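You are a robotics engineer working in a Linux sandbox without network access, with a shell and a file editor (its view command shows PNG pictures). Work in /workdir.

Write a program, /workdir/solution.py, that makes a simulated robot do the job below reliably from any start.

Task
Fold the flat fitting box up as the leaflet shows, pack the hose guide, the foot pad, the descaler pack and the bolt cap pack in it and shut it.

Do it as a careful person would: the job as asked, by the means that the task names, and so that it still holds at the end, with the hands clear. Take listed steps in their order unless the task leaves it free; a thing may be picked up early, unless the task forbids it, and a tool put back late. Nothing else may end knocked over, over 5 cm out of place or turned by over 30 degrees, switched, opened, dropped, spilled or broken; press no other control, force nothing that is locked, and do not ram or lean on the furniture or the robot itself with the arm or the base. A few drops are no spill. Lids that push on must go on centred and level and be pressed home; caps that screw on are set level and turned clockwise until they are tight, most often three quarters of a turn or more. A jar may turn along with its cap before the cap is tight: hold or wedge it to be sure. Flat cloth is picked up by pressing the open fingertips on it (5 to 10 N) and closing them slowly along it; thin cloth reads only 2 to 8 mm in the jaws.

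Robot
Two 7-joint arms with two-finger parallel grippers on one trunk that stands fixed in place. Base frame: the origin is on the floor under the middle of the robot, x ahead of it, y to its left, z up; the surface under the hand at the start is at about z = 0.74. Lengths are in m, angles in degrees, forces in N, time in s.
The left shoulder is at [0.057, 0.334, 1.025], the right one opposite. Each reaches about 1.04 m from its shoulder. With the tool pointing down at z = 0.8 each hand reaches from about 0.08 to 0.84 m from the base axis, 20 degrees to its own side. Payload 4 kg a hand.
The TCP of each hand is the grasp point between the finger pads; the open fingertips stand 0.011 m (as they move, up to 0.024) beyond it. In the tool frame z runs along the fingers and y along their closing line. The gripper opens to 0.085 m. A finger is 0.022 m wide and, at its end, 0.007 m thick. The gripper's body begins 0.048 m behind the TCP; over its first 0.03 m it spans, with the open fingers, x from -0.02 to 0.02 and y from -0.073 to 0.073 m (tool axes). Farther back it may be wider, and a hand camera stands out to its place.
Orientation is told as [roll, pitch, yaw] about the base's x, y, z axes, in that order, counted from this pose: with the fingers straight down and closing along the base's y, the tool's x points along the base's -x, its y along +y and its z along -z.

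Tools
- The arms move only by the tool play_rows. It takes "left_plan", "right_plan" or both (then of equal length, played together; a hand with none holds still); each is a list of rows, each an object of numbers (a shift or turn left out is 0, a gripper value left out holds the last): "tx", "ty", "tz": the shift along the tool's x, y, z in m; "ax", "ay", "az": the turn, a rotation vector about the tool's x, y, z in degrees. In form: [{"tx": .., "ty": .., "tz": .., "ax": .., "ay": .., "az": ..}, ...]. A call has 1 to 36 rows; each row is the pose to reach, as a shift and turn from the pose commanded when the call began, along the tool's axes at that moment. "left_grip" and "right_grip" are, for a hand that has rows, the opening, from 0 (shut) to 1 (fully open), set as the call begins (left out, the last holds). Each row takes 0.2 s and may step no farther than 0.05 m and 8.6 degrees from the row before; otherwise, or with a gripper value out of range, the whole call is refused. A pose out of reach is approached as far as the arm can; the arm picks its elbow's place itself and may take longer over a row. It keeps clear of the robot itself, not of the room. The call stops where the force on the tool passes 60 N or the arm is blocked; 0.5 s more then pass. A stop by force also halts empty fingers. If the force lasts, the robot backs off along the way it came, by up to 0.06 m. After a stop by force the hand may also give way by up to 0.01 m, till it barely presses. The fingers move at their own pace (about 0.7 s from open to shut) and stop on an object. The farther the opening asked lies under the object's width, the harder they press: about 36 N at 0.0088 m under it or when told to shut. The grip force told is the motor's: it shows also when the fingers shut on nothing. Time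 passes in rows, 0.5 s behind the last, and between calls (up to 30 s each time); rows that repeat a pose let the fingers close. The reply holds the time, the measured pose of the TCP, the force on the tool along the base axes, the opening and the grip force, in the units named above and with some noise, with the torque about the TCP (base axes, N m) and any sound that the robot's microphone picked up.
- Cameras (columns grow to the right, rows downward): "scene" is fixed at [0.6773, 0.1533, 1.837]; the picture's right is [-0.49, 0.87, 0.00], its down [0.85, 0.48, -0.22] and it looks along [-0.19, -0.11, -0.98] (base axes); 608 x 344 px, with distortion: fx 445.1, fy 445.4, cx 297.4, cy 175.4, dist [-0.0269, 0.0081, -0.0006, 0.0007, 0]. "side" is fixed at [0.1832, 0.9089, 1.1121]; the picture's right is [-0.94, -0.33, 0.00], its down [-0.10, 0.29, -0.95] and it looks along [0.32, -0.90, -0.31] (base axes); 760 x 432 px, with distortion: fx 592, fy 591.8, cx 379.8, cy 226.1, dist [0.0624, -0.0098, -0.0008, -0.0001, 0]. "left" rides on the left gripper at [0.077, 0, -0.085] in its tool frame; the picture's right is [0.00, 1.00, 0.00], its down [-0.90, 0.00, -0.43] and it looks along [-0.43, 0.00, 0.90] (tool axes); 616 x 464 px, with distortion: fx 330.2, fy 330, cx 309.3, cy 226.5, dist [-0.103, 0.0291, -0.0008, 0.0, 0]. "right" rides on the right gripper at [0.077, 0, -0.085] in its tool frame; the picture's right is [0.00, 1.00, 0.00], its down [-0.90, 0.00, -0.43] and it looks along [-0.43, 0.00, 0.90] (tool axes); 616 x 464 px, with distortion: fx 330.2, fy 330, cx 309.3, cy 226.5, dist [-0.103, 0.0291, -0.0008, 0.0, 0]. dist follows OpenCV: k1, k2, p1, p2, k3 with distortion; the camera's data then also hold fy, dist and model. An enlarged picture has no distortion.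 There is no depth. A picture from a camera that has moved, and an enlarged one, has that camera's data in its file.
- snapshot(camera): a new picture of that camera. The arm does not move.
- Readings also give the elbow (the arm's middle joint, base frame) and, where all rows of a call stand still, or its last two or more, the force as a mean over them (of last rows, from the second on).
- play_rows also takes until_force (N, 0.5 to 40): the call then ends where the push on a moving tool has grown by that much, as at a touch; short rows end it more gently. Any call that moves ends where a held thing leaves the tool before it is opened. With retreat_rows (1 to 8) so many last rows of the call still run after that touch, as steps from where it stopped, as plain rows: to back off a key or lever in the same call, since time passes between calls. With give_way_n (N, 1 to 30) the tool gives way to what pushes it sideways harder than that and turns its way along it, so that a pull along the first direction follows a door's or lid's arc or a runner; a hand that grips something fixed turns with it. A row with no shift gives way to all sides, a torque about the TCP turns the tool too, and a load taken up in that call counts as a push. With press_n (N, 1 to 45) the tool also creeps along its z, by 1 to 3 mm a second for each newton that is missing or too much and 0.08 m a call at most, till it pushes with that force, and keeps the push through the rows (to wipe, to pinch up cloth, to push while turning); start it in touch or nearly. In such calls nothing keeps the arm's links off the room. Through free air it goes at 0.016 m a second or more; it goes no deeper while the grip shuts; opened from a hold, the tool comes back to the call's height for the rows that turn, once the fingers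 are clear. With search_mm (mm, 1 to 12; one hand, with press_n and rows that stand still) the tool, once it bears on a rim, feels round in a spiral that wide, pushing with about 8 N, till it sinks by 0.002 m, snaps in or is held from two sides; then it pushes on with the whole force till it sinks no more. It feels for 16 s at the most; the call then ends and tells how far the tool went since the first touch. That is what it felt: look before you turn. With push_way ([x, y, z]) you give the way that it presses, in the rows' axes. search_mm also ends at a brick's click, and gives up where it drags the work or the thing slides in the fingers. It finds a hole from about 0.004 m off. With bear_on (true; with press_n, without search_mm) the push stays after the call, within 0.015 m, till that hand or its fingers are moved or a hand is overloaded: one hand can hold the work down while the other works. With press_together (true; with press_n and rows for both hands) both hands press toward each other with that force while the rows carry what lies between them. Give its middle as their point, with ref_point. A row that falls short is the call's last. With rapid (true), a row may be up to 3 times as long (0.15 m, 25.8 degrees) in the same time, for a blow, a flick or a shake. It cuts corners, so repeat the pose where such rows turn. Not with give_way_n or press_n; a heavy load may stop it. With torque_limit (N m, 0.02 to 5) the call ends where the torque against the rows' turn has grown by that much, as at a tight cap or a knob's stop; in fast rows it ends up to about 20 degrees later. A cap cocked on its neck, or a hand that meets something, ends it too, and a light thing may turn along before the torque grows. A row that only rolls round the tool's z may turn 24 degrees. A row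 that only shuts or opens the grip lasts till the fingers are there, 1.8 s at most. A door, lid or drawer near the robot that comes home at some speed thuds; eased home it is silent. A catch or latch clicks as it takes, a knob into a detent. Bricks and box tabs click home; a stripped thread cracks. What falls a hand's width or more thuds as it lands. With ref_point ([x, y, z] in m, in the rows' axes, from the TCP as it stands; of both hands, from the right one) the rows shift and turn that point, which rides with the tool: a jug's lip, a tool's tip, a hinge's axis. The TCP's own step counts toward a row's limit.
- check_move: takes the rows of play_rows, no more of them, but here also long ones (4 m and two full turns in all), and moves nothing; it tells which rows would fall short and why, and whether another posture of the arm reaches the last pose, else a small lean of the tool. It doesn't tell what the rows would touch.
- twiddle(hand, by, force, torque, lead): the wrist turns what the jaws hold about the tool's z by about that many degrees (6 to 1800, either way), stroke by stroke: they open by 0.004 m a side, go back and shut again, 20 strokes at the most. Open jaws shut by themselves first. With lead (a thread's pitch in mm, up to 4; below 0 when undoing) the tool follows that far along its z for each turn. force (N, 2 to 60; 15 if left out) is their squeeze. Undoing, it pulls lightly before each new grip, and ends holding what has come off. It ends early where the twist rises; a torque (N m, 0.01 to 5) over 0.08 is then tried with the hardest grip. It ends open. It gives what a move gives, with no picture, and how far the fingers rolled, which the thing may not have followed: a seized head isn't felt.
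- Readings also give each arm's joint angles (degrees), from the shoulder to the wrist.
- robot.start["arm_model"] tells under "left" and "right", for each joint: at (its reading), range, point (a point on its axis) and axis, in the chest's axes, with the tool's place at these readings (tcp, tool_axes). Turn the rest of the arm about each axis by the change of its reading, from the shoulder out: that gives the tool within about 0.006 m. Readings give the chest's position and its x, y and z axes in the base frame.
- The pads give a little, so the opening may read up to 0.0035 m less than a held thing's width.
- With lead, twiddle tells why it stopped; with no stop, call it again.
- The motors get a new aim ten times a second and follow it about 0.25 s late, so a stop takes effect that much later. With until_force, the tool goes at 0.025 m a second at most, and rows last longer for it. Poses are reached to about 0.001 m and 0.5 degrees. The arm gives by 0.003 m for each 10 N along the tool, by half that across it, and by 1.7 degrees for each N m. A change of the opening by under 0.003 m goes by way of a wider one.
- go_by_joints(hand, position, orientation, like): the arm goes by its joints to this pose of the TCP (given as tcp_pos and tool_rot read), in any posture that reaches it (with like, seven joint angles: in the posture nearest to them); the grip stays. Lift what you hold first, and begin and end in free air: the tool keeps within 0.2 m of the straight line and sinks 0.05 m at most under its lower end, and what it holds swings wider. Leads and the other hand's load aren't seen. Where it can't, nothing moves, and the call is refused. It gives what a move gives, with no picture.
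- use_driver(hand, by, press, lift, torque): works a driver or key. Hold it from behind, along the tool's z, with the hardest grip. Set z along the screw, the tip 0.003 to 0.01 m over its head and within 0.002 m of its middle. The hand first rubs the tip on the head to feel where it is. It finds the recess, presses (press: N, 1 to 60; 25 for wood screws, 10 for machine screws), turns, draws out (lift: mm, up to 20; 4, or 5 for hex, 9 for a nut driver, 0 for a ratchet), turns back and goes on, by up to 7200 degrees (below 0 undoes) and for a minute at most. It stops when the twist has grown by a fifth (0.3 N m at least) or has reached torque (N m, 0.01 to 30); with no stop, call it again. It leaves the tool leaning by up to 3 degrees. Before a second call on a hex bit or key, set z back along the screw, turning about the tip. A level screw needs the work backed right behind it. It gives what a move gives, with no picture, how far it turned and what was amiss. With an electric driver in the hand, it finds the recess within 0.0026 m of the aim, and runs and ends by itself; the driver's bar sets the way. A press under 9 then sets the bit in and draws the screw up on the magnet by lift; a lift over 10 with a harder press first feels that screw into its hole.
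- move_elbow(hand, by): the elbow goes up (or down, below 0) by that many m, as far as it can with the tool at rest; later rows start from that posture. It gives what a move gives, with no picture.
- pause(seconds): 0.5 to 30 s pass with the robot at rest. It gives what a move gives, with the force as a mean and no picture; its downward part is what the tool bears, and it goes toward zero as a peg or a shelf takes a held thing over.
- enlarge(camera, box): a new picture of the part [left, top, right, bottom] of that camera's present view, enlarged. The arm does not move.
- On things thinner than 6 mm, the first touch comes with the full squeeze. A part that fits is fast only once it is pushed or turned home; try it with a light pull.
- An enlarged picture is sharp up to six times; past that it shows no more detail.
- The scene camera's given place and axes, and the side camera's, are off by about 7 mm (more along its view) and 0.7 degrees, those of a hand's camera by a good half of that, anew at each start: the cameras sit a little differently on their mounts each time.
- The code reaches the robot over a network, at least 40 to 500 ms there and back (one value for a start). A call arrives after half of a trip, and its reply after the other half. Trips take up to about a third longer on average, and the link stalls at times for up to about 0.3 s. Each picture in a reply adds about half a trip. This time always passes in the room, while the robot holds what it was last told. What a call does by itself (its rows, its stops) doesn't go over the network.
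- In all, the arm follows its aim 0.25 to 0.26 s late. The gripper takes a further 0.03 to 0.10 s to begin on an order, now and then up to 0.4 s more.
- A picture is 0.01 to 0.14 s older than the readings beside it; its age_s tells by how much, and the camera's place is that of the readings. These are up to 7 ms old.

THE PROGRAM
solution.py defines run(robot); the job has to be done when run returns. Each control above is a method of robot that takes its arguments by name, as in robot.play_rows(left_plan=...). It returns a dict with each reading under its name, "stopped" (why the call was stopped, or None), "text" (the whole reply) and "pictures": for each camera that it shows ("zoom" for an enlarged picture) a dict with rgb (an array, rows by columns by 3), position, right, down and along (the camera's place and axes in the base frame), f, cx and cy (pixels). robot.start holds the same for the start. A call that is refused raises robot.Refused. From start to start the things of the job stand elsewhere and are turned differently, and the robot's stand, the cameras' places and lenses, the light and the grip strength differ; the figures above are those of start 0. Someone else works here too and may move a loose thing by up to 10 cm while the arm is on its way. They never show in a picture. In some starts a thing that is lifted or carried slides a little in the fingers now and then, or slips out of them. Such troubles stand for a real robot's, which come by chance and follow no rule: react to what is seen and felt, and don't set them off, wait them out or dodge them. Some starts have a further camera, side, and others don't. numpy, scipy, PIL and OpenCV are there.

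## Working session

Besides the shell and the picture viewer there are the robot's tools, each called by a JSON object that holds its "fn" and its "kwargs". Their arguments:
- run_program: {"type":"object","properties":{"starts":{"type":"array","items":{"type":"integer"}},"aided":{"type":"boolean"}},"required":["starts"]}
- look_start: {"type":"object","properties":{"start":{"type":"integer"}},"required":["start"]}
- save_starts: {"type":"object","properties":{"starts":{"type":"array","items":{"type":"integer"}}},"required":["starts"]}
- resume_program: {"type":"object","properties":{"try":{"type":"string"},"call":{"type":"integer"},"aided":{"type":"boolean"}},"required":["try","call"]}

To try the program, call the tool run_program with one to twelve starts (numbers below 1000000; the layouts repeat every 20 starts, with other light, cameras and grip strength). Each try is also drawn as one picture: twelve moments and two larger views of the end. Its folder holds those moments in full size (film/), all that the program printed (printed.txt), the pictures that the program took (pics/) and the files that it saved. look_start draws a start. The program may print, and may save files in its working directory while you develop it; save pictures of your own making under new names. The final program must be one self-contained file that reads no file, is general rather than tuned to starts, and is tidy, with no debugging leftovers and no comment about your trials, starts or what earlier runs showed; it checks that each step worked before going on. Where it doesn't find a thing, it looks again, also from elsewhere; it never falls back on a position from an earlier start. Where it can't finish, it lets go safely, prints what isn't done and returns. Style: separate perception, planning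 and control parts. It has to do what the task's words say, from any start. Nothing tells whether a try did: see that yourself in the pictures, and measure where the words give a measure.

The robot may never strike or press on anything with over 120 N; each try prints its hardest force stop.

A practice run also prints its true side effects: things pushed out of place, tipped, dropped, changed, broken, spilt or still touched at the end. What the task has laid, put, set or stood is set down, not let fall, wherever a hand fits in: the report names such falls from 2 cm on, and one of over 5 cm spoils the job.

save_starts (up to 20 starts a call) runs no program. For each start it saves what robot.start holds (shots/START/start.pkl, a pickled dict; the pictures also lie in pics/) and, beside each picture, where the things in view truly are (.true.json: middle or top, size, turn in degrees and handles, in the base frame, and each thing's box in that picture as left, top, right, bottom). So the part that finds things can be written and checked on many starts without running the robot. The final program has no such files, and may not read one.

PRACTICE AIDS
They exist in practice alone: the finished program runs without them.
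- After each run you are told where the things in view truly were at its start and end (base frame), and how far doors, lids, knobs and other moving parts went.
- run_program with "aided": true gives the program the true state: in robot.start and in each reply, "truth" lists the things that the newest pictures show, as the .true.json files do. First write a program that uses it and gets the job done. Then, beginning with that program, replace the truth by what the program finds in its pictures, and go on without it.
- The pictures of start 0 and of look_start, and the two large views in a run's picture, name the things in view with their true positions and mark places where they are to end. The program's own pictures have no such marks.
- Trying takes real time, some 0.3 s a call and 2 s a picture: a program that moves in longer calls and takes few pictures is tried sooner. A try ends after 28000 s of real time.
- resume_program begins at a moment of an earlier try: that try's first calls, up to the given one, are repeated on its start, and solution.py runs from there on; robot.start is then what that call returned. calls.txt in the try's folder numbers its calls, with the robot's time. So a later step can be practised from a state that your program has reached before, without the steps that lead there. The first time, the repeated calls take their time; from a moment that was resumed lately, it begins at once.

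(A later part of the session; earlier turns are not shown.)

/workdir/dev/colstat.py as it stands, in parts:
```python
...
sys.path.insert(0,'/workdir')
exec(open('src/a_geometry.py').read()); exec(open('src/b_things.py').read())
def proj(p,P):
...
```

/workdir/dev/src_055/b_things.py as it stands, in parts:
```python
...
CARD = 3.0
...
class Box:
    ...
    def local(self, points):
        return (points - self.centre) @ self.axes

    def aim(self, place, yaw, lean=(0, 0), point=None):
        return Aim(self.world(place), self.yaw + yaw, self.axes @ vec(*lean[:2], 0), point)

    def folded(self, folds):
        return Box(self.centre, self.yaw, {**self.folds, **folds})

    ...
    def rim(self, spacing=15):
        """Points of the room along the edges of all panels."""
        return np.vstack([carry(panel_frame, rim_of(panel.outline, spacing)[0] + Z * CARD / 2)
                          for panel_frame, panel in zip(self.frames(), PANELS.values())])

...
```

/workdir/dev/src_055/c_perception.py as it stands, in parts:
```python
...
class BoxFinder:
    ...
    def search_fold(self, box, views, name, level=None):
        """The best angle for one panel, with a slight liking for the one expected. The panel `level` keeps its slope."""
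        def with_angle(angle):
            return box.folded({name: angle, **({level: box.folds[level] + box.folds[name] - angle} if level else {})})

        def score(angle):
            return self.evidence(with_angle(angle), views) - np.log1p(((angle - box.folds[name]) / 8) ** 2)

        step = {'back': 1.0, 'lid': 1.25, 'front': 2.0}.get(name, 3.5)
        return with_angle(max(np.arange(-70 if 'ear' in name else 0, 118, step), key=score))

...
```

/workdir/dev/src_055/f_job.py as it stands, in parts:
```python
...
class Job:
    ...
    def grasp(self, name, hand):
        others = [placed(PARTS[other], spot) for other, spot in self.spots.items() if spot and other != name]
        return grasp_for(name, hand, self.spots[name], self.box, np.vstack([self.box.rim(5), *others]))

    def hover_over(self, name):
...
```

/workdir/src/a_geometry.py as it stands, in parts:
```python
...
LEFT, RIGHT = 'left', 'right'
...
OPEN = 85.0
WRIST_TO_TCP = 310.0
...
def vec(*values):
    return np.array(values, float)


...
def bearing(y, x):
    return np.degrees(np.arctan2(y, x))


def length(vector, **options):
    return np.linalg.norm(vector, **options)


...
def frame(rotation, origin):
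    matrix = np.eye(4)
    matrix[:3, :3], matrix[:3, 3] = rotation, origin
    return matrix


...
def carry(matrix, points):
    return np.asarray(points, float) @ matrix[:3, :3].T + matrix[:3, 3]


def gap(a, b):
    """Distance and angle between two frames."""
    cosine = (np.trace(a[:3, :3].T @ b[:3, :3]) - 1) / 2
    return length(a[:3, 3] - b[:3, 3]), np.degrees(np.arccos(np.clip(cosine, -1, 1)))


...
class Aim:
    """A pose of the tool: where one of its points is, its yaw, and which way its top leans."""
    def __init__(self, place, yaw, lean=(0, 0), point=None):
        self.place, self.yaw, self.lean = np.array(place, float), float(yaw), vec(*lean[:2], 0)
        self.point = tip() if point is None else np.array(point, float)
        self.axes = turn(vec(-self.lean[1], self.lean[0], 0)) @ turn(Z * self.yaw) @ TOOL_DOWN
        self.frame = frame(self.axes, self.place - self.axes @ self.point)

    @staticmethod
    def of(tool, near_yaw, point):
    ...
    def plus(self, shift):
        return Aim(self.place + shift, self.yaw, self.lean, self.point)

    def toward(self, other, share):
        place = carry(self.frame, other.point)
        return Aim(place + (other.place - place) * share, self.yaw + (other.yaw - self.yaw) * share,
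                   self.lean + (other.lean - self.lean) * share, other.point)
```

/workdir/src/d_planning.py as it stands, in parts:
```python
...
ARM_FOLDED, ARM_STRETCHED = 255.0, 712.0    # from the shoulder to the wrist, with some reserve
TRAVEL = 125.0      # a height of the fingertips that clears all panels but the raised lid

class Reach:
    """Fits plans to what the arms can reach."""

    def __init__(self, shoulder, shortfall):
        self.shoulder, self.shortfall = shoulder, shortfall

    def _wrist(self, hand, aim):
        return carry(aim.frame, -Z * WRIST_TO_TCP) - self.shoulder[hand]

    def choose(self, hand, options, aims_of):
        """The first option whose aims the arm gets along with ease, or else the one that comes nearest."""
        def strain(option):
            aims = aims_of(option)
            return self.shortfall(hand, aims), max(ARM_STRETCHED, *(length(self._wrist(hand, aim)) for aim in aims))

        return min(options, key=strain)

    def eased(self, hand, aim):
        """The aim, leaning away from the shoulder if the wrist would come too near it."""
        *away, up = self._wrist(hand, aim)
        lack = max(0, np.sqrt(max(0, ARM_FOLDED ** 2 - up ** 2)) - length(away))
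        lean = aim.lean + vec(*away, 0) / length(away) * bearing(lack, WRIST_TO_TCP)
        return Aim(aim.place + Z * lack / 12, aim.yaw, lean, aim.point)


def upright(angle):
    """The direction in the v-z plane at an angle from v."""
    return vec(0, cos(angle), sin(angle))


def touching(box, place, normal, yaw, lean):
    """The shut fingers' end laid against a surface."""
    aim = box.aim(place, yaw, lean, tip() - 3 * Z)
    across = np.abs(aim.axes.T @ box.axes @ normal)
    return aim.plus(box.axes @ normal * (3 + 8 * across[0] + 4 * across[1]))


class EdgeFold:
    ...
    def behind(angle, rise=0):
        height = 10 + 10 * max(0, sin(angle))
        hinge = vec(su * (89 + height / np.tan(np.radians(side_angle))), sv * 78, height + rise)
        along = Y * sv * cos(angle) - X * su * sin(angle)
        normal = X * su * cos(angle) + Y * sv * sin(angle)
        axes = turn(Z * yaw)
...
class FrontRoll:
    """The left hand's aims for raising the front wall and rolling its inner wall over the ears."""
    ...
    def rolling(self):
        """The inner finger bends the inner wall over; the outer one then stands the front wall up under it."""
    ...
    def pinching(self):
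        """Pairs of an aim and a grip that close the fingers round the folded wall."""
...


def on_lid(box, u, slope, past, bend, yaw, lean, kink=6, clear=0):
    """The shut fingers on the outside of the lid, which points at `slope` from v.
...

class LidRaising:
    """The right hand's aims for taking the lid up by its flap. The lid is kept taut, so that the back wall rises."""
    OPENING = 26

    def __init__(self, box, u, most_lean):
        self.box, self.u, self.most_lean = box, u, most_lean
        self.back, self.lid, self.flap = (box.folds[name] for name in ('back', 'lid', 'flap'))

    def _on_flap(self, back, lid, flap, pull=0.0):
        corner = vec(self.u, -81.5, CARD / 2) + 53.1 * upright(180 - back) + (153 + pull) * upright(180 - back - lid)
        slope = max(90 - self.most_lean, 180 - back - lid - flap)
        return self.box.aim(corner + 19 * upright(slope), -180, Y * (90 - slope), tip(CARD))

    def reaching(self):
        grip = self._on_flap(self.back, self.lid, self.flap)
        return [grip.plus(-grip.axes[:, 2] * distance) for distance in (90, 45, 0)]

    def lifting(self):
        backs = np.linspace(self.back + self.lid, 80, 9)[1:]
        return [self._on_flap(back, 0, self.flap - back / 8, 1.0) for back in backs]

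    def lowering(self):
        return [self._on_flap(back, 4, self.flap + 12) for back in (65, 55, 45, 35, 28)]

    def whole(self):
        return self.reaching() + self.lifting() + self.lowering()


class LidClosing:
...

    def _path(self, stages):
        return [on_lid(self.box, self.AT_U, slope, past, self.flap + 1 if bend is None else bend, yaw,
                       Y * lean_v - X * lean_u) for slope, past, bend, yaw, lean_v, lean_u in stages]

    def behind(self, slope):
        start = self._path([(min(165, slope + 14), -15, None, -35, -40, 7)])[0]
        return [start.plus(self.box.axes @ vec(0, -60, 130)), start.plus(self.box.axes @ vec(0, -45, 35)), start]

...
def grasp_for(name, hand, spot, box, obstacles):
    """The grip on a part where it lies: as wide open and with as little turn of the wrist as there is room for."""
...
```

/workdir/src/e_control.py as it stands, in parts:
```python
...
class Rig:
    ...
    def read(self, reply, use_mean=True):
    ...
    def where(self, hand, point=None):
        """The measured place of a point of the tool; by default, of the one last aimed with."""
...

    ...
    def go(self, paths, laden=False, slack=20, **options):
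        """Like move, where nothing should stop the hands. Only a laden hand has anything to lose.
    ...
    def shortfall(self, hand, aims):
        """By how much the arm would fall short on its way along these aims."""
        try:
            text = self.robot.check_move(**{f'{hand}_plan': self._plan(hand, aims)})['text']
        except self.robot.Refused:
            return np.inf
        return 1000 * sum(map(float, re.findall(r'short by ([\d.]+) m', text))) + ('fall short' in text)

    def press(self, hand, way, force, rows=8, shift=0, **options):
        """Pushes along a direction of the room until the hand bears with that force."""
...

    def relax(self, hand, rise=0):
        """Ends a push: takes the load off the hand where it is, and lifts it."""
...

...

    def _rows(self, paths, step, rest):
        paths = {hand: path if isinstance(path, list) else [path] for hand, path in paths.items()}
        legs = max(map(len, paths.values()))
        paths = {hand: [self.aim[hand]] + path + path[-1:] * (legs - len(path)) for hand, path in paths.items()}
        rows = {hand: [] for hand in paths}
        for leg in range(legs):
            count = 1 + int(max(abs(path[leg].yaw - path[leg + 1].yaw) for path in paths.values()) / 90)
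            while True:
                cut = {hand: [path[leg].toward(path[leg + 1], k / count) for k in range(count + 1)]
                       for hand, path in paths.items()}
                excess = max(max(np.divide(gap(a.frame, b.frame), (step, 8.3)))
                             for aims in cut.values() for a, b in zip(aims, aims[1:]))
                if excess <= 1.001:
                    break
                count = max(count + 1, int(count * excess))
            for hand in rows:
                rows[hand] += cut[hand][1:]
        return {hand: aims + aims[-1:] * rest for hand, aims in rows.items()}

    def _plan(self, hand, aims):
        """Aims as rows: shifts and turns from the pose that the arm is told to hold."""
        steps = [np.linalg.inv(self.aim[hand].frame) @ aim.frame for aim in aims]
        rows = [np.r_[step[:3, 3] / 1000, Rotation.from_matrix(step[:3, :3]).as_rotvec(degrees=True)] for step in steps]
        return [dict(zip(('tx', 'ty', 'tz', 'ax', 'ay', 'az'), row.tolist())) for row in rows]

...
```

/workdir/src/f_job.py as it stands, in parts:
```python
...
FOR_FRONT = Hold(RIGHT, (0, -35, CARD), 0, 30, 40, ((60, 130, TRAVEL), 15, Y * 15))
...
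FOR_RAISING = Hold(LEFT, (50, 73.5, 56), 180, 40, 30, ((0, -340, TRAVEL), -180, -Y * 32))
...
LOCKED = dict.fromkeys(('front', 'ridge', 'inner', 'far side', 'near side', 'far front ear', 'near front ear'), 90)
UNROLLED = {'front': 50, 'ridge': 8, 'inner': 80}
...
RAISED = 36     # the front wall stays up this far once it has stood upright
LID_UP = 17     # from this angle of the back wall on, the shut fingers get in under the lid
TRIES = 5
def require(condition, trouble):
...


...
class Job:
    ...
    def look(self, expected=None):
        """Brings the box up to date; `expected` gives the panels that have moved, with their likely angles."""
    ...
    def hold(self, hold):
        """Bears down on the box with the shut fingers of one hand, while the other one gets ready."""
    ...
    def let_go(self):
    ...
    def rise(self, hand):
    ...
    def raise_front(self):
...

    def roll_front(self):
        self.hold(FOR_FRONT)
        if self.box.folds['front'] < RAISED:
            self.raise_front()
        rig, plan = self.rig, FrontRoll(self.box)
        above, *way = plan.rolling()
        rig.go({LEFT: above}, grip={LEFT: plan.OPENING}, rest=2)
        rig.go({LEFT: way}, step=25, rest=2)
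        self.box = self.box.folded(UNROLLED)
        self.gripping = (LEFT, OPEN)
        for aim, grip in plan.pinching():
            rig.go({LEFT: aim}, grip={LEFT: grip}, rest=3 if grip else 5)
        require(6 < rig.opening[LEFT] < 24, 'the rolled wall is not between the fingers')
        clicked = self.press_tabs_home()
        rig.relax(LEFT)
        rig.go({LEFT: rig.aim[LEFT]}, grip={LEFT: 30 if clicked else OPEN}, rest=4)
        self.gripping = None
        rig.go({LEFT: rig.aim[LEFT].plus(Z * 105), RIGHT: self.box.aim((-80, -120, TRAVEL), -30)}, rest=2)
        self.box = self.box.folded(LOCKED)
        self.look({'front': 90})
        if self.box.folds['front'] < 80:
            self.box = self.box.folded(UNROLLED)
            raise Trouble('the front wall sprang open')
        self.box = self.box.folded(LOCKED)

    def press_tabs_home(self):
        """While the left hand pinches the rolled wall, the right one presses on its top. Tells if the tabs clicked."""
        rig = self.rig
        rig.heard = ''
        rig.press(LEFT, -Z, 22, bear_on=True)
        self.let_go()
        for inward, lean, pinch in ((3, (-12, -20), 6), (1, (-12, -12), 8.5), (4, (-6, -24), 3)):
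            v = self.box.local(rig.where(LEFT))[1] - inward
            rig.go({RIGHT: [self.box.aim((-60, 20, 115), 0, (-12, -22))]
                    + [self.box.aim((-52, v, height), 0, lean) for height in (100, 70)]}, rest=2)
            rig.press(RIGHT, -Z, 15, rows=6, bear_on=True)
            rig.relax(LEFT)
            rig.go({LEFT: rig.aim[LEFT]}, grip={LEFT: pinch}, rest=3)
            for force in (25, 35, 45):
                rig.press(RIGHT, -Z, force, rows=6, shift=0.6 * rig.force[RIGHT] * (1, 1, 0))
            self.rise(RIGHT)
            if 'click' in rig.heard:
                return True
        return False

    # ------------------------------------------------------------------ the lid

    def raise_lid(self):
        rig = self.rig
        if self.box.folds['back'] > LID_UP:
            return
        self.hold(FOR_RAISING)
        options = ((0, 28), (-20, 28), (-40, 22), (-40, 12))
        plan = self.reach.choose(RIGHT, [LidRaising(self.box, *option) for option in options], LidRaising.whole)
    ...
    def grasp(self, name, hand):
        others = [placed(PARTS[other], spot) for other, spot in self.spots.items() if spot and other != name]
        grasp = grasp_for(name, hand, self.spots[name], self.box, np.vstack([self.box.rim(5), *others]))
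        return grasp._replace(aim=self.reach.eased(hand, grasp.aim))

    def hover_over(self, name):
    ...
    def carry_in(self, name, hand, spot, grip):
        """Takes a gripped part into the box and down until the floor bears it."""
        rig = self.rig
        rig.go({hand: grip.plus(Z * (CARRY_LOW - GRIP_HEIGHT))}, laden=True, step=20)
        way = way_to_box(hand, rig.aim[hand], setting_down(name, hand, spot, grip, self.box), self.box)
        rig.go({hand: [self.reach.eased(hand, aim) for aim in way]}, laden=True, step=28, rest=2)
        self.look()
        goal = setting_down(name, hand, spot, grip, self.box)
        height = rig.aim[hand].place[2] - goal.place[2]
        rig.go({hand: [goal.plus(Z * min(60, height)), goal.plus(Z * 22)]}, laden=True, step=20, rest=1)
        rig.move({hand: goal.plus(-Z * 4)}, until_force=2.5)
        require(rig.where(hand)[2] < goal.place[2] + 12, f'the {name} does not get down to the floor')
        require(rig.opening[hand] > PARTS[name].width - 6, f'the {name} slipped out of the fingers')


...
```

```bash
cd /workdir; python3 - <<'E'
def sub(f, a, b):
    s = open(f).read(); assert s.count(a) == 1, (f, a, s.count(a)); open(f, 'w').write(s.replace(a, b))
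def between(f, a, b, new):
    s = open(f).read(); i = s.index(a); j = s.index(b, i); open(f, 'w').write(s[:i] + new + s[j:])
C='src/e_control.py'; P='src/d_planning.py'; J='src/f_job.py'; G='src/a_geometry.py'
sub(J, "((3, (-12, -20), 6), (1, (-12, -12), 8.5), (4, (-6, -24), 3))", "((3, (-12, -20), 8.5), (1, (-12, -12), 10), (3, (-6, -24), 6))")
sub(J, "for force in (25, 35, 45):", "for force in (25, 33, 41):")
sub(J, """        grasp = grasp_for(name, hand, self.spots[name], self.box, np.vstack([self.box.rim(5), *others]))
        return grasp._replace(aim=self.reach.eased(hand, grasp.aim))
""", "        return grasp_for(name, hand, self.spots[name], self.box, np.vstack([self.box.rim(5), *others]))\n")
sub(J, "[self.reach.eased(hand, aim) for aim in way]", "way")
between(P, "class Reach:", "def upright(", '''class Reach:
    """Chooses among plans by what the arms can reach."""

    def __init__(self, shoulder, shortfall):
        self.shoulder, self.shortfall = shoulder, shortfall

    def choose(self, hand, options, aims_of):
        """The first option whose aims the arm gets along with ease, or else the one that comes nearest."""
        def strain(option):
            aims = aims_of(option)
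            stretch = max(length(aim.wrist - self.shoulder[hand]) for aim in aims)
            return self.shortfall(hand, aims), max(ARM_STRETCHED, stretch)

        return min(options, key=strain)


def eased(aim, shoulder):
    """The aim, leaning away from the shoulder if the wrist would come too near it."""
    *away, up = aim.wrist - shoulder
    lack = max(0, np.sqrt(max(0, ARM_FOLDED ** 2 - up ** 2)) - length(away))
    return Aim(aim.place, aim.yaw, aim.lean + vec(*away, 0) / length(away) * bearing(lack, WRIST_TO_TCP), aim.point)


''')
sub(G, "        self.frame = frame(self.axes, self.place - self.axes @ self.point)\n", "        self.frame = frame(self.axes, self.place - self.axes @ self.point)\n        self.wrist = carry(self.frame, -Z * WRIST_TO_TCP)\n")
sub(C, """                cut = {hand: [path[leg].toward(path[leg + 1], k / count) for k in range(count + 1)]
                       for hand, path in paths.items()}
""", """                cut = {hand: [eased(path[leg].toward(path[leg + 1], k / count), self.shoulder[hand])
                              for k in range(count + 1)] for hand, path in paths.items()}
""")
sub(C, """        try:
            text = self.robot.check_move(**{f'{hand}_plan': self._plan(hand, aims)})['text']
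""", """        plan = self._plan(hand, [eased(aim, self.shoulder[hand]) for aim in aims])
        try:
            text = self.robot.check_move(**{f'{hand}_plan': plan})['text']
""")
E
grep -n "on_lid\|clear=" src/d_planning.py; awk 'length>120{print FILENAME": "FNR}' src/[a-f]_*.py | grep -v aided
```

```text
173:def on_lid(box, u, slope, past, bend, yaw, lean, kink=6, clear=0):
221:        return [on_lid(self.box, self.AT_U, slope, past, self.flap + 1 if bend is None else bend, yaw,
src/c_perception.py: 184
```

```bash
cd /workdir; python3 - <<'E'
def sub(f, a, b):
    s = open(f).read(); assert s.count(a) == 1, (f, a, s.count(a)); open(f, 'w').write(s.replace(a, b))
def between(f, a, b, new):
    s = open(f).read(); i = s.index(a); j = s.index(b, i); open(f, 'w').write(s[:i] + new + s[j:])
C='src/e_control.py'; P='src/d_planning.py'; J='src/f_job.py'; G='src/a_geometry.py'; V='src/c_perception.py'
between(C, "    def _rows(", "    def _plan(", '''    def _rows(self, paths, step, rest):
        """The paths cut into equally many rows for each hand, each short enough to be played."""
        paths = {hand: path if isinstance(path, list) else [path] for hand, path in paths.items()}
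        legs = max(map(len, paths.values()))
        paths = {hand: [self.aim[hand]] + path + path[-1:] * (legs - len(path)) for hand, path in paths.items()}
        rows = {hand: path[:1] for hand, path in paths.items()}
        for leg in range(legs):
            count = 1 + int(max(abs(path[leg].yaw - path[leg + 1].yaw) for path in paths.values()) / 90)
            for _ in range(20):
                cut = {hand: [eased(path[leg].toward(path[leg + 1], (k + 1) / count), self.shoulder[hand])
                              for k in range(count)] for hand, path in paths.items()}
                excess = max(max(np.divide(gap(a.frame, b.frame), (step, 8.3)))
                             for hand, aims in cut.items() for a, b in zip(rows[hand][-1:] + aims, aims))
                if excess <= 1.001:
                    break
                count = min(200, max(count + 1, int(count * excess)))
            for hand in rows:
                rows[hand] += cut[hand]
        return {hand: aims[1:] + aims[-1:] * rest for hand, aims in rows.items()}

''')
between(P, "def on_lid(", "class LidRaising:", "")
between(P, "    def _path(self, stages):", "    def behind(self, slope):", '''    def _on_lid(self, slope, past, bend, yaw, lean_v, lean_u):
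        """The shut fingers on the outside of the lid, which points at `slope` from v.

        They lie `past` its front corner on the flap, which is bent by `bend`, or before it if below 0.
        """
        bend = bend or self.flap + 1
        back = min(90, 174 - slope)
        corner = vec(self.AT_U, -81.5, CARD / 2) + 53.1 * upright(180 - back) + 153 * upright(slope)
        normal = upright(slope + 90 - np.clip(past / 8 + 0.5, 0, 1) * bend)
        place = corner + past * upright(slope - bend * (past > 0)) + normal * CARD / 2
        return touching(self.box, place, normal, yaw, Y * lean_v - X * lean_u)

    def _path(self, stages):
        return [self._on_lid(*stage) for stage in stages]

''')
sub(P, "start = self._path([(min(165, slope + 14), -15, None, -35, -40, 7)])[0]", "start = self._on_lid(min(165, slope + 14), -15, None, -35, -40, 7)")
sub(V, '"""The best angle for one panel, with a slight liking for the one expected. The panel `level` keeps its slope."""',
 '"""The best angle for a panel, with a slight liking for the one expected. Panel `level` keeps its slope."""')
between(J, "    def roll_front(self):", "    # ------------------------------------------------------------------ the lid", '''    def roll_front(self):
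        """Rolls the front wall over the ears and locks it. It stands upright only if its tabs hold."""
        if self.box.folds['front'] < HELD_UP:
            self.rig.heard = ''
            self.hold(FOR_FRONT)
            if self.box.folds['front'] < RAISED:
                self.raise_front()
            self.pinch_front()
            self.press_tabs_home()
            self.box = self.box.folded(LOCKED)
            self.look({'front': 90})
        self.box = self.box.folded(UNROLLED if self.box.folds['front'] < HELD_UP else LOCKED)
        require(self.box.folds['front'] >= HELD_UP, 'the front wall sprang open')
        if 'click' not in self.rig.heard:
            self.hold(FOR_RAISING)
            self.rig.press(LEFT, -Z, 42)
            self.let_go()

    def pinch_front(self):
        rig, plan = self.rig, FrontRoll(self.box)
        above, *way = plan.rolling()
        rig.go({LEFT: above}, grip={LEFT: plan.OPENING}, rest=2)
        rig.go({LEFT: way}, step=25, rest=2)
        self.box = self.box.folded(UNROLLED)
        self.gripping = (LEFT, OPEN)
        for aim, grip in plan.pinching():
            rig.go({LEFT: aim}, grip={LEFT: grip}, rest=3 if grip else 5)
        require(6 < rig.opening[LEFT] < 24, 'the rolled wall is not between the fingers')

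    def press_tabs_home(self):
        """The right hand presses on top of the rolled wall, which the left one keeps closed with a light pinch."""
        rig = self.rig
        rig.press(LEFT, -Z, 22, bear_on=True)
        self.let_go()
        for inward, lean, pinch in ((3, (-12, -20), 8.5), (1, (-12, -12), 10), (3, (-6, -24), 6)):
            v = self.box.local(rig.where(LEFT))[1] - inward
            rig.go({RIGHT: [self.box.aim((-60, 20, 115), 0, (-12, -22))]
                    + [self.box.aim((-52, v, height), 0, lean) for height in (100, 70)]}, rest=2)
            rig.press(RIGHT, -Z, 15, rows=6, bear_on=True)
            rig.relax(LEFT)
            rig.go({LEFT: rig.aim[LEFT]}, grip={LEFT: pinch}, rest=3)
            for force in (25, 33, 41):
                rig.press(RIGHT, -Z, force, rows=6, shift=0.6 * rig.force[RIGHT] * (1, 1, 0))
            self.rise(RIGHT)
            if 'click' in rig.heard:
                break
        rig.relax(LEFT)
        rig.go({LEFT: rig.aim[LEFT]}, grip={LEFT: 30 if 'click' in rig.heard else OPEN}, rest=4)
        self.gripping = None
        rig.go({LEFT: rig.aim[LEFT].plus(Z * 105), RIGHT: self.box.aim((-80, -120, TRAVEL), -30)}, rest=2)

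''')
sub(J, "LID_UP = 17 ", "HELD_UP = 80    # only its tabs keep the front wall up this far\nLID_UP = 17 ")
E
./mka.sh
```

```text
(no output)
```

{"fn": "run_program", "kwargs": {"starts": [135,128,139,125,122,126], "aided": true}}

```text
start 135: the program ran to its end; ended at 1261 s after 721 calls; force stops 0; side effects: none; picture: runs/061_start135/film.png
truly, at the start (base frame, m): flat fitting box middle [0.422, 0.162, 0.75], turned -178.0 degrees; hose guide middle [0.38, 0.466, 0.757], turned 9.0 degrees; flat fitting box inside top [0.422, 0.16, 0.752], turned -178.0 degrees; foot pad middle [0.276, 0.444, 0.757], turned 130.0 degrees; descaler pack middle [0.587, -0.269, 0.757], turned -123.0 degrees; bolt cap pack middle [0.315, -0.248, 0.757], turned -102.0 degrees; flat fitting box inner wall middle [0.416, 0.33, 0.75], turned to -0.0 degrees (shut 90.0, open 0.0); flat fitting box left front ear middle [0.534, 0.274, 0.75], turned to -0.0 degrees (shut 90.0, open 0.0); flat fitting box wall top middle [0.417, 0.3, 0.75], turned to -0.0 degrees (shut 90.0, open 0.0); flat fitting box front wall middle [0.418, 0.27, 0.75], turned to -0.0 degrees (shut 90.0, open 0.0); flat fitting box left side middle [0.538, 0.166, 0.75], turned to -0.0 degrees (shut 90.0, open 0.0); flat fitting box right lid wing middle [0.325, -0.056, 0.75], turned to 0.0 degrees (shut 90.0, open 0.0); flat fitting box lid middle [0.43, -0.049, 0.75], turned to 0.0 degrees (shut 90.0, open 0.0); flat fitting box right front ear middle [0.303, 0.265, 0.75], turned to -0.0 degrees (shut 90.0, open 0.0); flat fitting box lid flap middle [0.433, -0.147, 0.75], turned to 0.0 degrees (shut 90.0, open 0.0); flat fitting box back wall middle [0.426, 0.054, 0.75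], turned to -0.0 degrees (shut 90.0, open 0.0)
truly, at the end (base frame, m): flat fitting box middle [0.419, 0.165, 0.75], turned -178.0 degrees; hose guide middle [0.38, 0.466, 0.757], turned 9.0 degrees; flat fitting box inside top [0.419, 0.164, 0.752], turned -178.0 degrees; foot pad middle [0.276, 0.444, 0.757], turned 130.0 degrees; descaler pack middle [0.587, -0.269, 0.757], turned -123.0 degrees; bolt cap pack middle [0.315, -0.248, 0.757], turned -102.0 degrees; flat fitting box lid flap middle [0.43, -0.097, 0.871], turned to 59.9 degrees (shut 90.0, open 0.0); flat fitting box wall top middle [0.416, 0.244, 0.803], turned to 92.6 degrees (shut 90.0, open 0.0); flat fitting box left front ear middle [0.476, 0.246, 0.777], turned to 89.6 degrees (shut 90.0, open 0.0); flat fitting box lid middle [0.427, -0.03, 0.813], turned to -0.5 degrees (shut 90.0, open 0.0); flat fitting box left lid wing middle [0.511, -0.02, 0.832], turned to 89.1 degrees (shut 90.0, open 0.0); flat fitting box right lid wing middle [0.342, -0.027, 0.832], turned to 88.3 degrees (shut 90.0, open 0.0); flat fitting box left side middle [0.508, 0.169, 0.777], turned to 89.7 degrees (shut 90.0, open 0.0); flat fitting box inner wall middle [0.416, 0.24, 0.777], turned to 86.7 degrees (shut 90.0, open 0.0); flat fitting box front wall middle [0.416, 0.247, 0.777], turned to 89.5 degrees (shut 90.0, open 0.0); flat fitting box right front ear middle [0.356, 0.241, 0.777], turned to 89.6 degrees (shut 90.0, open 0.0)
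truly, parts that move: flat fitting box inner wall turns from 90 (shut) to 0 (open) degrees: -0 at the start, -0 to 126.4 on the way, 86.7 at the end; flat fitting box left front ear turns from 90 (shut) to 0 (open) degrees: -0 at the start, -77.5 to 148.1 on the way, 89.6 at the end; flat fitting box wall top turns from 90 (shut) to 0 (open) degrees: -0 at the start, -0 to 93.9 on the way, 92.6 at the end; flat fitting box front wall turns from 90 (shut) to 0 (open) degrees: -0 at the start, -0.1 to 90.5 on the way, 89.5 at the end; flat fitting box left side turns from 90 (shut) to 0 (open) degrees: -0 at the start, -0 to 160.7 on the way, 89.7 at the end; flat fitting box right lid wing turns from 90 (shut) to 0 (open) degrees: 0 at the start, 0 to 152.3 on the way, 88.3 at the end; flat fitting box lid turns from 90 (shut) to 0 (open) degrees: 0 at the start, -0.5 to 11.1 on the way, -0.5 at the end; flat fitting box right front ear turns from 90 (shut) to 0 (open) degrees: -0 at the start, -76.3 to 150.9 on the way, 89.6 at the end
Trouble in "pack the hose guide": the hose guide does not stay put
Trouble in "pack the hose guide": the hose guide does not stay put
Trouble in "pack the hose guide": the hose guide does not stay put
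Trouble in "pack the hose guide": the hose guide does not stay put
Trouble in "pack the hose guide": the hose guide does not stay put
NOT DONE pack the hose guide

start 128: the program ran to its end; ended at 654 s after 425 calls; force stops 0; side effects: none; picture: runs/061_start128/film.png
truly, at the start (base frame, m): flat fitting box middle [0.489, -0.052, 0.75], turned -177.0 degrees; hose guide middle [0.595, 0.26, 0.757], turned 126.0 degrees; flat fitting box inside top [0.489, -0.054, 0.752], turned -177.0 degrees; foot pad middle [0.329, 0.188, 0.757], turned -58.0 degrees; descaler pack middle [0.662, -0.463, 0.757], turned -21.0 degrees; bolt cap pack middle [0.459, -0.496, 0.757], turned -37.0 degrees; flat fitting box lid flap middle [0.505, -0.362, 0.75], turned to 0.0 degrees (shut 90.0, open 0.0); flat fitting box inner wall middle [0.48, 0.115, 0.75], turned to -0.0 degrees (shut 90.0, open 0.0); flat fitting box wall top middle [0.482, 0.086, 0.75], turned to -0.0 degrees (shut 90.0, open 0.0); flat fitting box front wall middle [0.483, 0.056, 0.75], turned to -0.0 degrees (shut 90.0, open 0.0); flat fitting box left front ear middle [0.599, 0.061, 0.75], turned to -0.0 degrees (shut 90.0, open 0.0); flat fitting box lid middle [0.5, -0.263, 0.75], turned to 0.0 degrees (shut 90.0, open 0.0); flat fitting box right lid wing middle [0.395, -0.272, 0.75], turned to 0.0 degrees (shut 90.0, open 0.0); flat fitting box left lid wing middle [0.605, -0.261, 0.75], turned to 0.0 degrees (shut 90.0, open 0.0); flat fitting box right front ear middle [0.368, 0.049, 0.75], turned to -0.0 degrees (shut 90.0, open 0.0); flat fitting box left side middle [0.604, -0.046, 0.75], turned to -0.0 degrees (shut 90.0, open 0.0)
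truly, at the end (base frame, m): flat fitting box middle [0.493, -0.042, 0.75], turned -176.0 degrees; hose guide middle [0.521, -0.008, 0.76], turned -179.0 degrees; flat fitting box inside top [0.493, -0.044, 0.752], turned -176.0 degrees; foot pad middle [0.526, -0.072, 0.76], turned -74.0 degrees; descaler pack middle [0.458, -0.077, 0.76], turned -85.0 degrees; bolt cap pack middle [0.452, -0.013, 0.76], turned -86.0 degrees; flat fitting box wall top middle [0.487, 0.036, 0.803], turned to 93.1 degrees (shut 90.0, open 0.0); flat fitting box back wall middle [0.5, -0.125, 0.777], turned to 87.6 degrees (shut 90.0, open 0.0); flat fitting box front wall middle [0.487, 0.039, 0.777], turned to 89.5 degrees (shut 90.0, open 0.0); flat fitting box inner wall middle [0.487, 0.032, 0.777], turned to 86.1 degrees (shut 90.0, open 0.0); flat fitting box lid flap middle [0.488, 0.028, 0.78], turned to 86.7 degrees (shut 90.0, open 0.0); flat fitting box left back ear middle [0.559, -0.116, 0.777], turned to 89.5 degrees (shut 90.0, open 0.0); flat fitting box right back ear middle [0.44, -0.125, 0.777], turned to 89.5 degrees (shut 90.0, open 0.0); flat fitting box left front ear middle [0.547, 0.041, 0.777], turned to 89.6 degrees (shut 90.0, open 0.0); flat fitting box right front ear middle [0.428, 0.031, 0.777], turned to 89.6 degrees (shut 90.0, open 0.0); flat fitting box lid middle [0.494, -0.049, 0.803], turned to 93.0 degrees (shut 90.0, open 0.0)
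truly, parts that move: flat fitting box lid flap turns from 90 (shut) to 0 (open) degrees: 0 at the start, 0 to 102.9 on the way, 86.7 at the end; flat fitting box inner wall turns from 90 (shut) to 0 (open) degrees: -0 at the start, -0 to 132.3 on the way, 86.1 at the end; flat fitting box wall top turns from 90 (shut) to 0 (open) degrees: -0 at the start, -0 to 94.6 on the way, 93.1 at the end; flat fitting box front wall turns from 90 (shut) to 0 (open) degrees: -0 at the start, -0.1 to 90.6 on the way, 89.5 at the end; flat fitting box left front ear turns from 90 (shut) to 0 (open) degrees: -0 at the start, -78.9 to 148.8 on the way, 89.6 at the end; flat fitting box lid turns from 90 (shut) to 0 (open) degrees: 0 at the start, -1 to 93 on the way, 93 at the end; flat fitting box right lid wing turns from 90 (shut) to 0 (open) degrees: 0 at the start, 0 to 153.2 on the way, 88 at the end; flat fitting box left lid wing turns from 90 (shut) to 0 (open) degrees: 0 at the start, 0 to 157.2 on the way, 89.2 at the end
DONE

start 139: the program ran to its end; ended at 622 s after 415 calls; force stops 0; side effects: none; picture: runs/061_start139/film.png
truly, at the start (base frame, m): flat fitting box middle [0.463, 0.122, 0.75], turned 180.0 degrees; hose guide middle [0.553, 0.351, 0.757], turned 158.0 degrees; flat fitting box inside top [0.463, 0.12, 0.752], turned 180.0 degrees; foot pad middle [0.407, 0.431, 0.757], turned 112.0 degrees; descaler pack middle [0.579, -0.26, 0.757], turned -133.0 degrees; bolt cap pack middle [0.372, -0.268, 0.757], turned 109.0 degrees; flat fitting box left lid wing middle [0.567, -0.094, 0.75], turned to 0.0 degrees (shut 90.0, open 0.0); flat fitting box lid middle [0.462, -0.09, 0.75], turned to 0.0 degrees (shut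 90.0, open 0.0); flat fitting box left back ear middle [0.578, 0.013, 0.75], turned to 0.0 degrees (shut 90.0, open 0.0); flat fitting box back wall middle [0.463, 0.013, 0.75], turned to -0.0 degrees (shut 90.0, open 0.0); leaflet middle [0.724, 0.051, 0.882], turned -90.0 degrees; flat fitting box lid flap middle [0.461, -0.188, 0.75], turned to 0.0 degrees (shut 90.0, open 0.0); fitting box kit board middle [0.553, 0.052, 0.744], turned -90.0 degrees; flat fitting box right lid wing middle [0.357, -0.092, 0.75], turned to 0.0 degrees (shut 90.0, open 0.0); flat fitting box left side middle [0.579, 0.121, 0.75], turned to -0.0 degrees (shut 90.0, open 0.0); flat fitting box right back ear middle [0.347, 0.015, 0.75], turned to 0.0 degrees (shut 90.0, open 0.0)
truly, at the end (base frame, m): flat fitting box middle [0.461, 0.124, 0.75], turned -179.0 degrees; hose guide middle [0.491, 0.155, 0.76], turned 178.0 degrees; flat fitting box inside top [0.461, 0.122, 0.752], turned -179.0 degrees; foot pad middle [0.494, 0.093, 0.76], turned 97.0 degrees; descaler pack middle [0.424, 0.091, 0.76], turned -90.0 degrees; bolt cap pack middle [0.422, 0.159, 0.76], turned 91.0 degrees; flat fitting box wall top middle [0.46, 0.203, 0.803], turned to 93.4 degrees (shut 90.0, open 0.0); flat fitting box front wall middle [0.46, 0.206, 0.777], turned to 89.5 degrees (shut 90.0, open 0.0); flat fitting box back wall middle [0.462, 0.041, 0.777], turned to 87.5 degrees (shut 90.0, open 0.0); flat fitting box lid flap middle [0.46, 0.194, 0.784], turned to 88.0 degrees (shut 90.0, open 0.0); flat fitting box inner wall middle [0.46, 0.199, 0.777], turned to 85.9 degrees (shut 90.0, open 0.0); flat fitting box left front ear middle [0.52, 0.203, 0.777], turned to 89.6 degrees (shut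 90.0, open 0.0); flat fitting box right front ear middle [0.4, 0.202, 0.777], turned to 89.6 degrees (shut 90.0, open 0.0); flat fitting box left back ear middle [0.522, 0.047, 0.777], turned to 89.5 degrees (shut 90.0, open 0.0); flat fitting box right back ear middle [0.402, 0.045, 0.777], turned to 89.5 degrees (shut 90.0, open 0.0); flat fitting box lid middle [0.461, 0.117, 0.805], turned to 91.6 degrees (shut 90.0, open 0.0)
truly, parts that move: flat fitting box left lid wing turns from 90 (shut) to 0 (open) degrees: 0 at the start, 0 to 156.1 on the way, 88.2 at the end; flat fitting box lid turns from 90 (shut) to 0 (open) degrees: 0 at the start, -1 to 91.6 on the way, 91.6 at the end; flat fitting box left back ear turns from 90 (shut) to 0 (open) degrees: 0 at the start, -78.1 to 161.7 on the way, 89.5 at the end; flat fitting box back wall turns from 90 (shut) to 0 (open) degrees: -0 at the start, -0.2 to 90.5 on the way, 87.5 at the end; flat fitting box lid flap turns from 90 (shut) to 0 (open) degrees: 0 at the start, 0 to 103.6 on the way, 88 at the end; flat fitting box right lid wing turns from 90 (shut) to 0 (open) degrees: 0 at the start, 0 to 154.6 on the way, 88 at the end; flat fitting box left side turns from 90 (shut) to 0 (open) degrees: -0 at the start, -0 to 160.9 on the way, 89.8 at the end; flat fitting box right back ear turns from 90 (shut) to 0 (open) degrees: 0 at the start, -76.2 to 160.4 on the way, 89.5 at the end
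DONE

start 125: the program ran to its end; ended at 683 s after 415 calls; force stops 0; side effects: none; picture: runs/061_start125/film.png
truly, at the start (base frame, m): flat fitting box middle [0.511, 0.103, 0.75], turned 174.0 degrees; hose guide middle [0.508, 0.345, 0.757], turned -85.0 degrees; flat fitting box inside top [0.51, 0.101, 0.752], turned 174.0 degrees; foot pad middle [0.414, 0.414, 0.757], turned -35.0 degrees; descaler pack middle [0.502, -0.377, 0.757], turned 120.0 degrees; bolt cap pack middle [0.614, -0.33, 0.757], turned 35.0 degrees; flat fitting box lid flap middle [0.477, -0.205, 0.75], turned to 0.0 degrees (shut 90.0, open 0.0); flat fitting box inner wall middle [0.529, 0.269, 0.75], turned to -0.0 degrees (shut 90.0, open 0.0); flat fitting box lid middle [0.488, -0.107, 0.75], turned to 0.0 degrees (shut 90.0, open 0.0); flat fitting box left lid wing middle [0.592, -0.122, 0.75], turned to 0.0 degrees (shut 90.0, open 0.0); flat fitting box wall top middle [0.525, 0.24, 0.75], turned to -0.0 degrees (shut 90.0, open 0.0); flat fitting box front wall middle [0.522, 0.21, 0.75], turned to -0.0 degrees (shut 90.0, open 0.0); flat fitting box right lid wing middle [0.383, -0.099, 0.75], turned to 0.0 degrees (shut 90.0, open 0.0); flat fitting box right front ear middle [0.407, 0.222, 0.75], turned to -0.0 degrees (shut 90.0, open 0.0); flat fitting box back wall middle [0.499, -0.005, 0.75], turned to -0.0 degrees (shut 90.0, open 0.0); flat fitting box left front ear middle [0.637, 0.197, 0.75], turned to -0.0 degrees (shut 90.0, open 0.0)
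truly, at the end (base frame, m): flat fitting box middle [0.511, 0.106, 0.75], turned 176.0 degrees; hose guide middle [0.542, 0.133, 0.76], turned -5.0 degrees; flat fitting box inside top [0.511, 0.105, 0.752], turned 176.0 degrees; foot pad middle [0.54, 0.072, 0.76], turned -50.0 degrees; descaler pack middle [0.47, 0.078, 0.76], turned 85.0 degrees; bolt cap pack middle [0.474, 0.143, 0.76], turned 85.0 degrees; flat fitting box wall top middle [0.517, 0.185, 0.803], turned to 93.1 degrees (shut 90.0, open 0.0); flat fitting box front wall middle [0.517, 0.188, 0.777], turned to 89.5 degrees (shut 90.0, open 0.0); flat fitting box back wall middle [0.505, 0.024, 0.777], turned to 87.6 degrees (shut 90.0, open 0.0); flat fitting box lid flap middle [0.517, 0.176, 0.783], turned to 87.7 degrees (shut 90.0, open 0.0); flat fitting box inner wall middle [0.517, 0.181, 0.777], turned to 86.1 degrees (shut 90.0, open 0.0); flat fitting box right front ear middle [0.458, 0.189, 0.777], turned to 89.6 degrees (shut 90.0, open 0.0); flat fitting box left front ear middle [0.577, 0.18, 0.777], turned to 89.6 degrees (shut 90.0, open 0.0); flat fitting box right back ear middle [0.445, 0.033, 0.777], turned to 89.5 degrees (shut 90.0, open 0.0); flat fitting box left back ear middle [0.565, 0.024, 0.777], turned to 89.5 degrees (shut 90.0, open 0.0); flat fitting box lid middle [0.511, 0.099, 0.804], turned to 91.9 degrees (shut 90.0, open 0.0)
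truly, parts that move: flat fitting box lid flap turns from 90 (shut) to 0 (open) degrees: 0 at the start, 0 to 104.1 on the way, 87.7 at the end; flat fitting box inner wall turns from 90 (shut) to 0 (open) degrees: -0 at the start, -0 to 126.6 on the way, 86.1 at the end; flat fitting box lid turns from 90 (shut) to 0 (open) degrees: 0 at the start, -0.7 to 91.9 on the way, 91.9 at the end; flat fitting box left lid wing turns from 90 (shut) to 0 (open) degrees: 0 at the start, 0 to 154.4 on the way, 88 at the end; flat fitting box wall top turns from 90 (shut) to 0 (open) degrees: -0 at the start, -0 to 94.5 on the way, 93.1 at the end; flat fitting box front wall turns from 90 (shut) to 0 (open) degrees: -0 at the start, -0 to 90.5 on the way, 89.5 at the end; flat fitting box right lid wing turns from 90 (shut) to 0 (open) degrees: 0 at the start, 0 to 154.9 on the way, 88 at the end; flat fitting box right front ear turns from 90 (shut) to 0 (open) degrees: -0 at the start, -75 to 151.3 on the way, 89.6 at the end
DONE

start 122: the program ran to its end; ended at 1204 s after 633 calls; force stops 0; side effects: none; picture: runs/061_start122/film.png
truly, at the start (base frame, m): flat fitting box middle [0.592, 0.107, 0.75], turned 176.0 degrees; hose guide middle [0.739, 0.303, 0.757], turned 72.0 degrees; flat fitting box inside top [0.592, 0.105, 0.752], turned 176.0 degrees; foot pad middle [0.462, 0.362, 0.757], turned -34.0 degrees; descaler pack middle [0.683, -0.327, 0.757], turned 63.0 degrees; bolt cap pack middle [0.438, -0.365, 0.757], turned 135.0 degrees; flat fitting box right lid wing middle [0.473, -0.1, 0.75], turned to 0.0 degrees (shut 90.0, open 0.0); flat fitting box right front ear middle [0.484, 0.222, 0.75], turned to -0.0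 degrees (shut 90.0, open 0.0); flat fitting box lid middle [0.578, -0.104, 0.75], turned to 0.0 degrees (shut 90.0, open 0.0); flat fitting box right back ear middle [0.47, 0.007, 0.75], turned to 0.0 degrees (shut 90.0, open 0.0); flat fitting box wall top middle [0.601, 0.245, 0.75], turned to -0.0 degrees (shut 90.0, open 0.0); flat fitting box front wall middle [0.599, 0.215, 0.75], turned to -0.0 degrees (shut 90.0, open 0.0); flat fitting box lid flap middle [0.571, -0.202, 0.75], turned to 0.0 degrees (shut 90.0, open 0.0); flat fitting box inner wall middle [0.603, 0.274, 0.75], turned to -0.0 degrees (shut 90.0, open 0.0); flat fitting box right side middle [0.477, 0.115, 0.75], turned to -0.0 degrees (shut 90.0, open 0.0); flat fitting box back wall middle [0.585, -0.001, 0.75], turned to -0.0 degrees (shut 90.0, open 0.0)
truly, at the end (base frame, m): flat fitting box middle [0.595, 0.026, 0.75], turned 178.0 degrees; hose guide middle [0.632, 0.088, 0.777], turned -3.0 degrees; flat fitting box inside top [0.595, 0.024, 0.752], turned 178.0 degrees; foot pad middle [0.462, 0.362, 0.757], turned -34.0 degrees; descaler pack middle [0.683, -0.327, 0.757], turned 63.0 degrees; bolt cap pack middle [0.438, -0.365, 0.757], turned 135.0 degrees; flat fitting box wall top middle [0.598, 0.104, 0.803], turned to 93.1 degrees (shut 90.0, open 0.0); flat fitting box lid flap middle [0.584, -0.241, 0.871], turned to 46.3 degrees (shut 90.0, open 0.0); flat fitting box front wall middle [0.599, 0.108, 0.777], turned to 89.5 degrees (shut 90.0, open 0.0); flat fitting box inner wall middle [0.598, 0.1, 0.777], turned to 86.1 degrees (shut 90.0, open 0.0); flat fitting box right front ear middle [0.539, 0.107, 0.777], turned to 89.6 degrees (shut 90.0, open 0.0); flat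 fitting box left front ear middle [0.658, 0.102, 0.777], turned to 89.6 degrees (shut 90.0, open 0.0); flat fitting box right lid wing middle [0.502, -0.159, 0.831], turned to 87.9 degrees (shut 90.0, open 0.0); flat fitting box right side middle [0.506, 0.029, 0.777], turned to 89.7 degrees (shut 90.0, open 0.0); flat fitting box left side middle [0.684, 0.022, 0.777], turned to 89.7 degrees (shut 90.0, open 0.0); flat fitting box lid middle [0.587, -0.17, 0.811], turned to 4.2 degrees (shut 90.0, open 0.0)
truly, parts that move: flat fitting box right lid wing turns from 90 (shut) to 0 (open) degrees: 0 at the start, 0 to 150.9 on the way, 87.9 at the end; flat fitting box right front ear turns from 90 (shut) to 0 (open) degrees: -0 at the start, -74.6 to 146.7 on the way, 89.6 at the end; flat fitting box lid turns from 90 (shut) to 0 (open) degrees: 0 at the start, -0.3 to 18.7 on the way, 4.2 at the end; flat fitting box right back ear turns from 90 (shut) to 0 (open) degrees: 0 at the start, -74.6 to 165.6 on the way, 95 at the end; flat fitting box wall top turns from 90 (shut) to 0 (open) degrees: -0 at the start, -0 to 94.7 on the way, 93.1 at the end; flat fitting box front wall turns from 90 (shut) to 0 (open) degrees: -0 at the start, -0.1 to 90.5 on the way, 89.5 at the end; flat fitting box lid flap turns from 90 (shut) to 0 (open) degrees: 0 at the start, 0 to 104.8 on the way, 46.3 at the end; flat fitting box inner wall turns from 90 (shut) to 0 (open) degrees: -0 at the start, -0 to 131 on the way, 86.1 at the end
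Trouble in "fold the far side": the edge of the far side did not come up
Trouble in "pack the hose guide": the fingers missed the hose guide
Trouble in "pack the hose guide": a move was stopped: stopped in row 7 (left hand): the held thing left the tool; the commanded pose is now the measured one
Trouble in "pack the hose guide": the hose guide does not stay put
Trouble in "pack the hose guide": the hose guide does not stay put
Trouble in "pack the hose guide": the hose guide does not stay put
NOT DONE pack the hose guide

start 126: the program ran to its end; ended at 664 s after 443 calls; force stops 0; side effects: none; picture: runs/061_start126/film.png
truly, at the start (base frame, m): flat fitting box middle [0.45, 0.16, 0.75], turned -177.0 degrees; hose guide middle [0.291, 0.37, 0.757], turned 173.0 degrees; flat fitting box inside top [0.45, 0.159, 0.752], turned -177.0 degrees; foot pad middle [0.314, 0.452, 0.757], turned 122.0 degrees; descaler pack middle [0.479, -0.312, 0.757], turned -32.0 degrees; bolt cap pack middle [0.384, -0.223, 0.757], turned 147.0 degrees; flat fitting box lid middle [0.461, -0.05, 0.75], turned to 0.0 degrees (shut 90.0, open 0.0); flat fitting box lid flap middle [0.466, -0.149, 0.75], turned to 0.0 degrees (shut 90.0, open 0.0); flat fitting box right lid wing middle [0.356, -0.059, 0.75], turned to 0.0 degrees (shut 90.0, open 0.0); flat fitting box left lid wing middle [0.566, -0.048, 0.75], turned to 0.0 degrees (shut 90.0, open 0.0); flat fitting box back wall middle [0.455, 0.052, 0.75], turned to -0.0 degrees (shut 90.0, open 0.0); flat fitting box right back ear middle [0.34, 0.047, 0.75], turned to 0.0 degrees (shut 90.0, open 0.0); flat fitting box left back ear middle [0.571, 0.059, 0.75], turned to 0.0 degrees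 (shut 90.0, open 0.0); fitting box kit board middle [0.543, 0.097, 0.744], turned -87.0 degrees; flat fitting box wall top middle [0.442, 0.298, 0.75], turned to -0.0 degrees (shut 90.0, open 0.0); flat fitting box front wall middle [0.444, 0.269, 0.75], turned to -0.0 degrees (shut 90.0, open 0.0)
truly, at the end (base frame, m): flat fitting box middle [0.447, 0.157, 0.75], turned -177.0 degrees; hose guide middle [0.472, 0.19, 0.76], turned -176.0 degrees; flat fitting box inside top [0.447, 0.155, 0.752], turned -177.0 degrees; foot pad middle [0.481, 0.128, 0.76], turned 107.0 degrees; descaler pack middle [0.409, 0.124, 0.76], turned -87.0 degrees; bolt cap pack middle [0.403, 0.189, 0.76], turned 93.0 degrees; flat fitting box wall top middle [0.442, 0.235, 0.803], turned to 92.0 degrees (shut 90.0, open 0.0); flat fitting box back wall middle [0.452, 0.074, 0.777], turned to 87.6 degrees (shut 90.0, open 0.0); flat fitting box front wall middle [0.442, 0.239, 0.777], turned to 89.5 degrees (shut 90.0, open 0.0); flat fitting box inner wall middle [0.442, 0.232, 0.777], turned to 87.2 degrees (shut 90.0, open 0.0); flat fitting box lid flap middle [0.443, 0.227, 0.781], turned to 87.0 degrees (shut 90.0, open 0.0); flat fitting box right back ear middle [0.392, 0.075, 0.777], turned to 89.5 degrees (shut 90.0, open 0.0); flat fitting box left back ear middle [0.511, 0.082, 0.777], turned to 89.5 degrees (shut 90.0, open 0.0); flat fitting box right front ear middle [0.382, 0.232, 0.777], turned to 89.6 degrees (shut 90.0, open 0.0); flat fitting box left front ear middle [0.502, 0.239, 0.777], turned to 89.6 degrees (shut 90.0, open 0.0); flat fitting box lid middle [0.447, 0.15, 0.803], turned to 92.7 degrees (shut 90.0, open 0.0)
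truly, parts that move: flat fitting box lid turns from 90 (shut) to 0 (open) degrees: 0 at the start, -0.7 to 92.7 on the way, 92.7 at the end; flat fitting box lid flap turns from 90 (shut) to 0 (open) degrees: 0 at the start, 0 to 104 on the way, 87 at the end; flat fitting box right lid wing turns from 90 (shut) to 0 (open) degrees: 0 at the start, 0 to 154 on the way, 88.1 at the end; flat fitting box left lid wing turns from 90 (shut) to 0 (open) degrees: 0 at the start, 0 to 159.4 on the way, 89.7 at the end; flat fitting box back wall turns from 90 (shut) to 0 (open) degrees: -0 at the start, -0.2 to 90.5 on the way, 87.6 at the end; flat fitting box right back ear turns from 90 (shut) to 0 (open) degrees: 0 at the start, -78 to 163.5 on the way, 89.5 at the end; flat fitting box left back ear turns from 90 (shut) to 0 (open) degrees: 0 at the start, -77.9 to 158.7 on the way, 89.5 at the end; flat fitting box wall top turns from 90 (shut) to 0 (open) degrees: -0 at the start, -0 to 93.3 on the way, 92 at the end
Trouble in "raise the lid": the hand does not bear on the box
DONE
```

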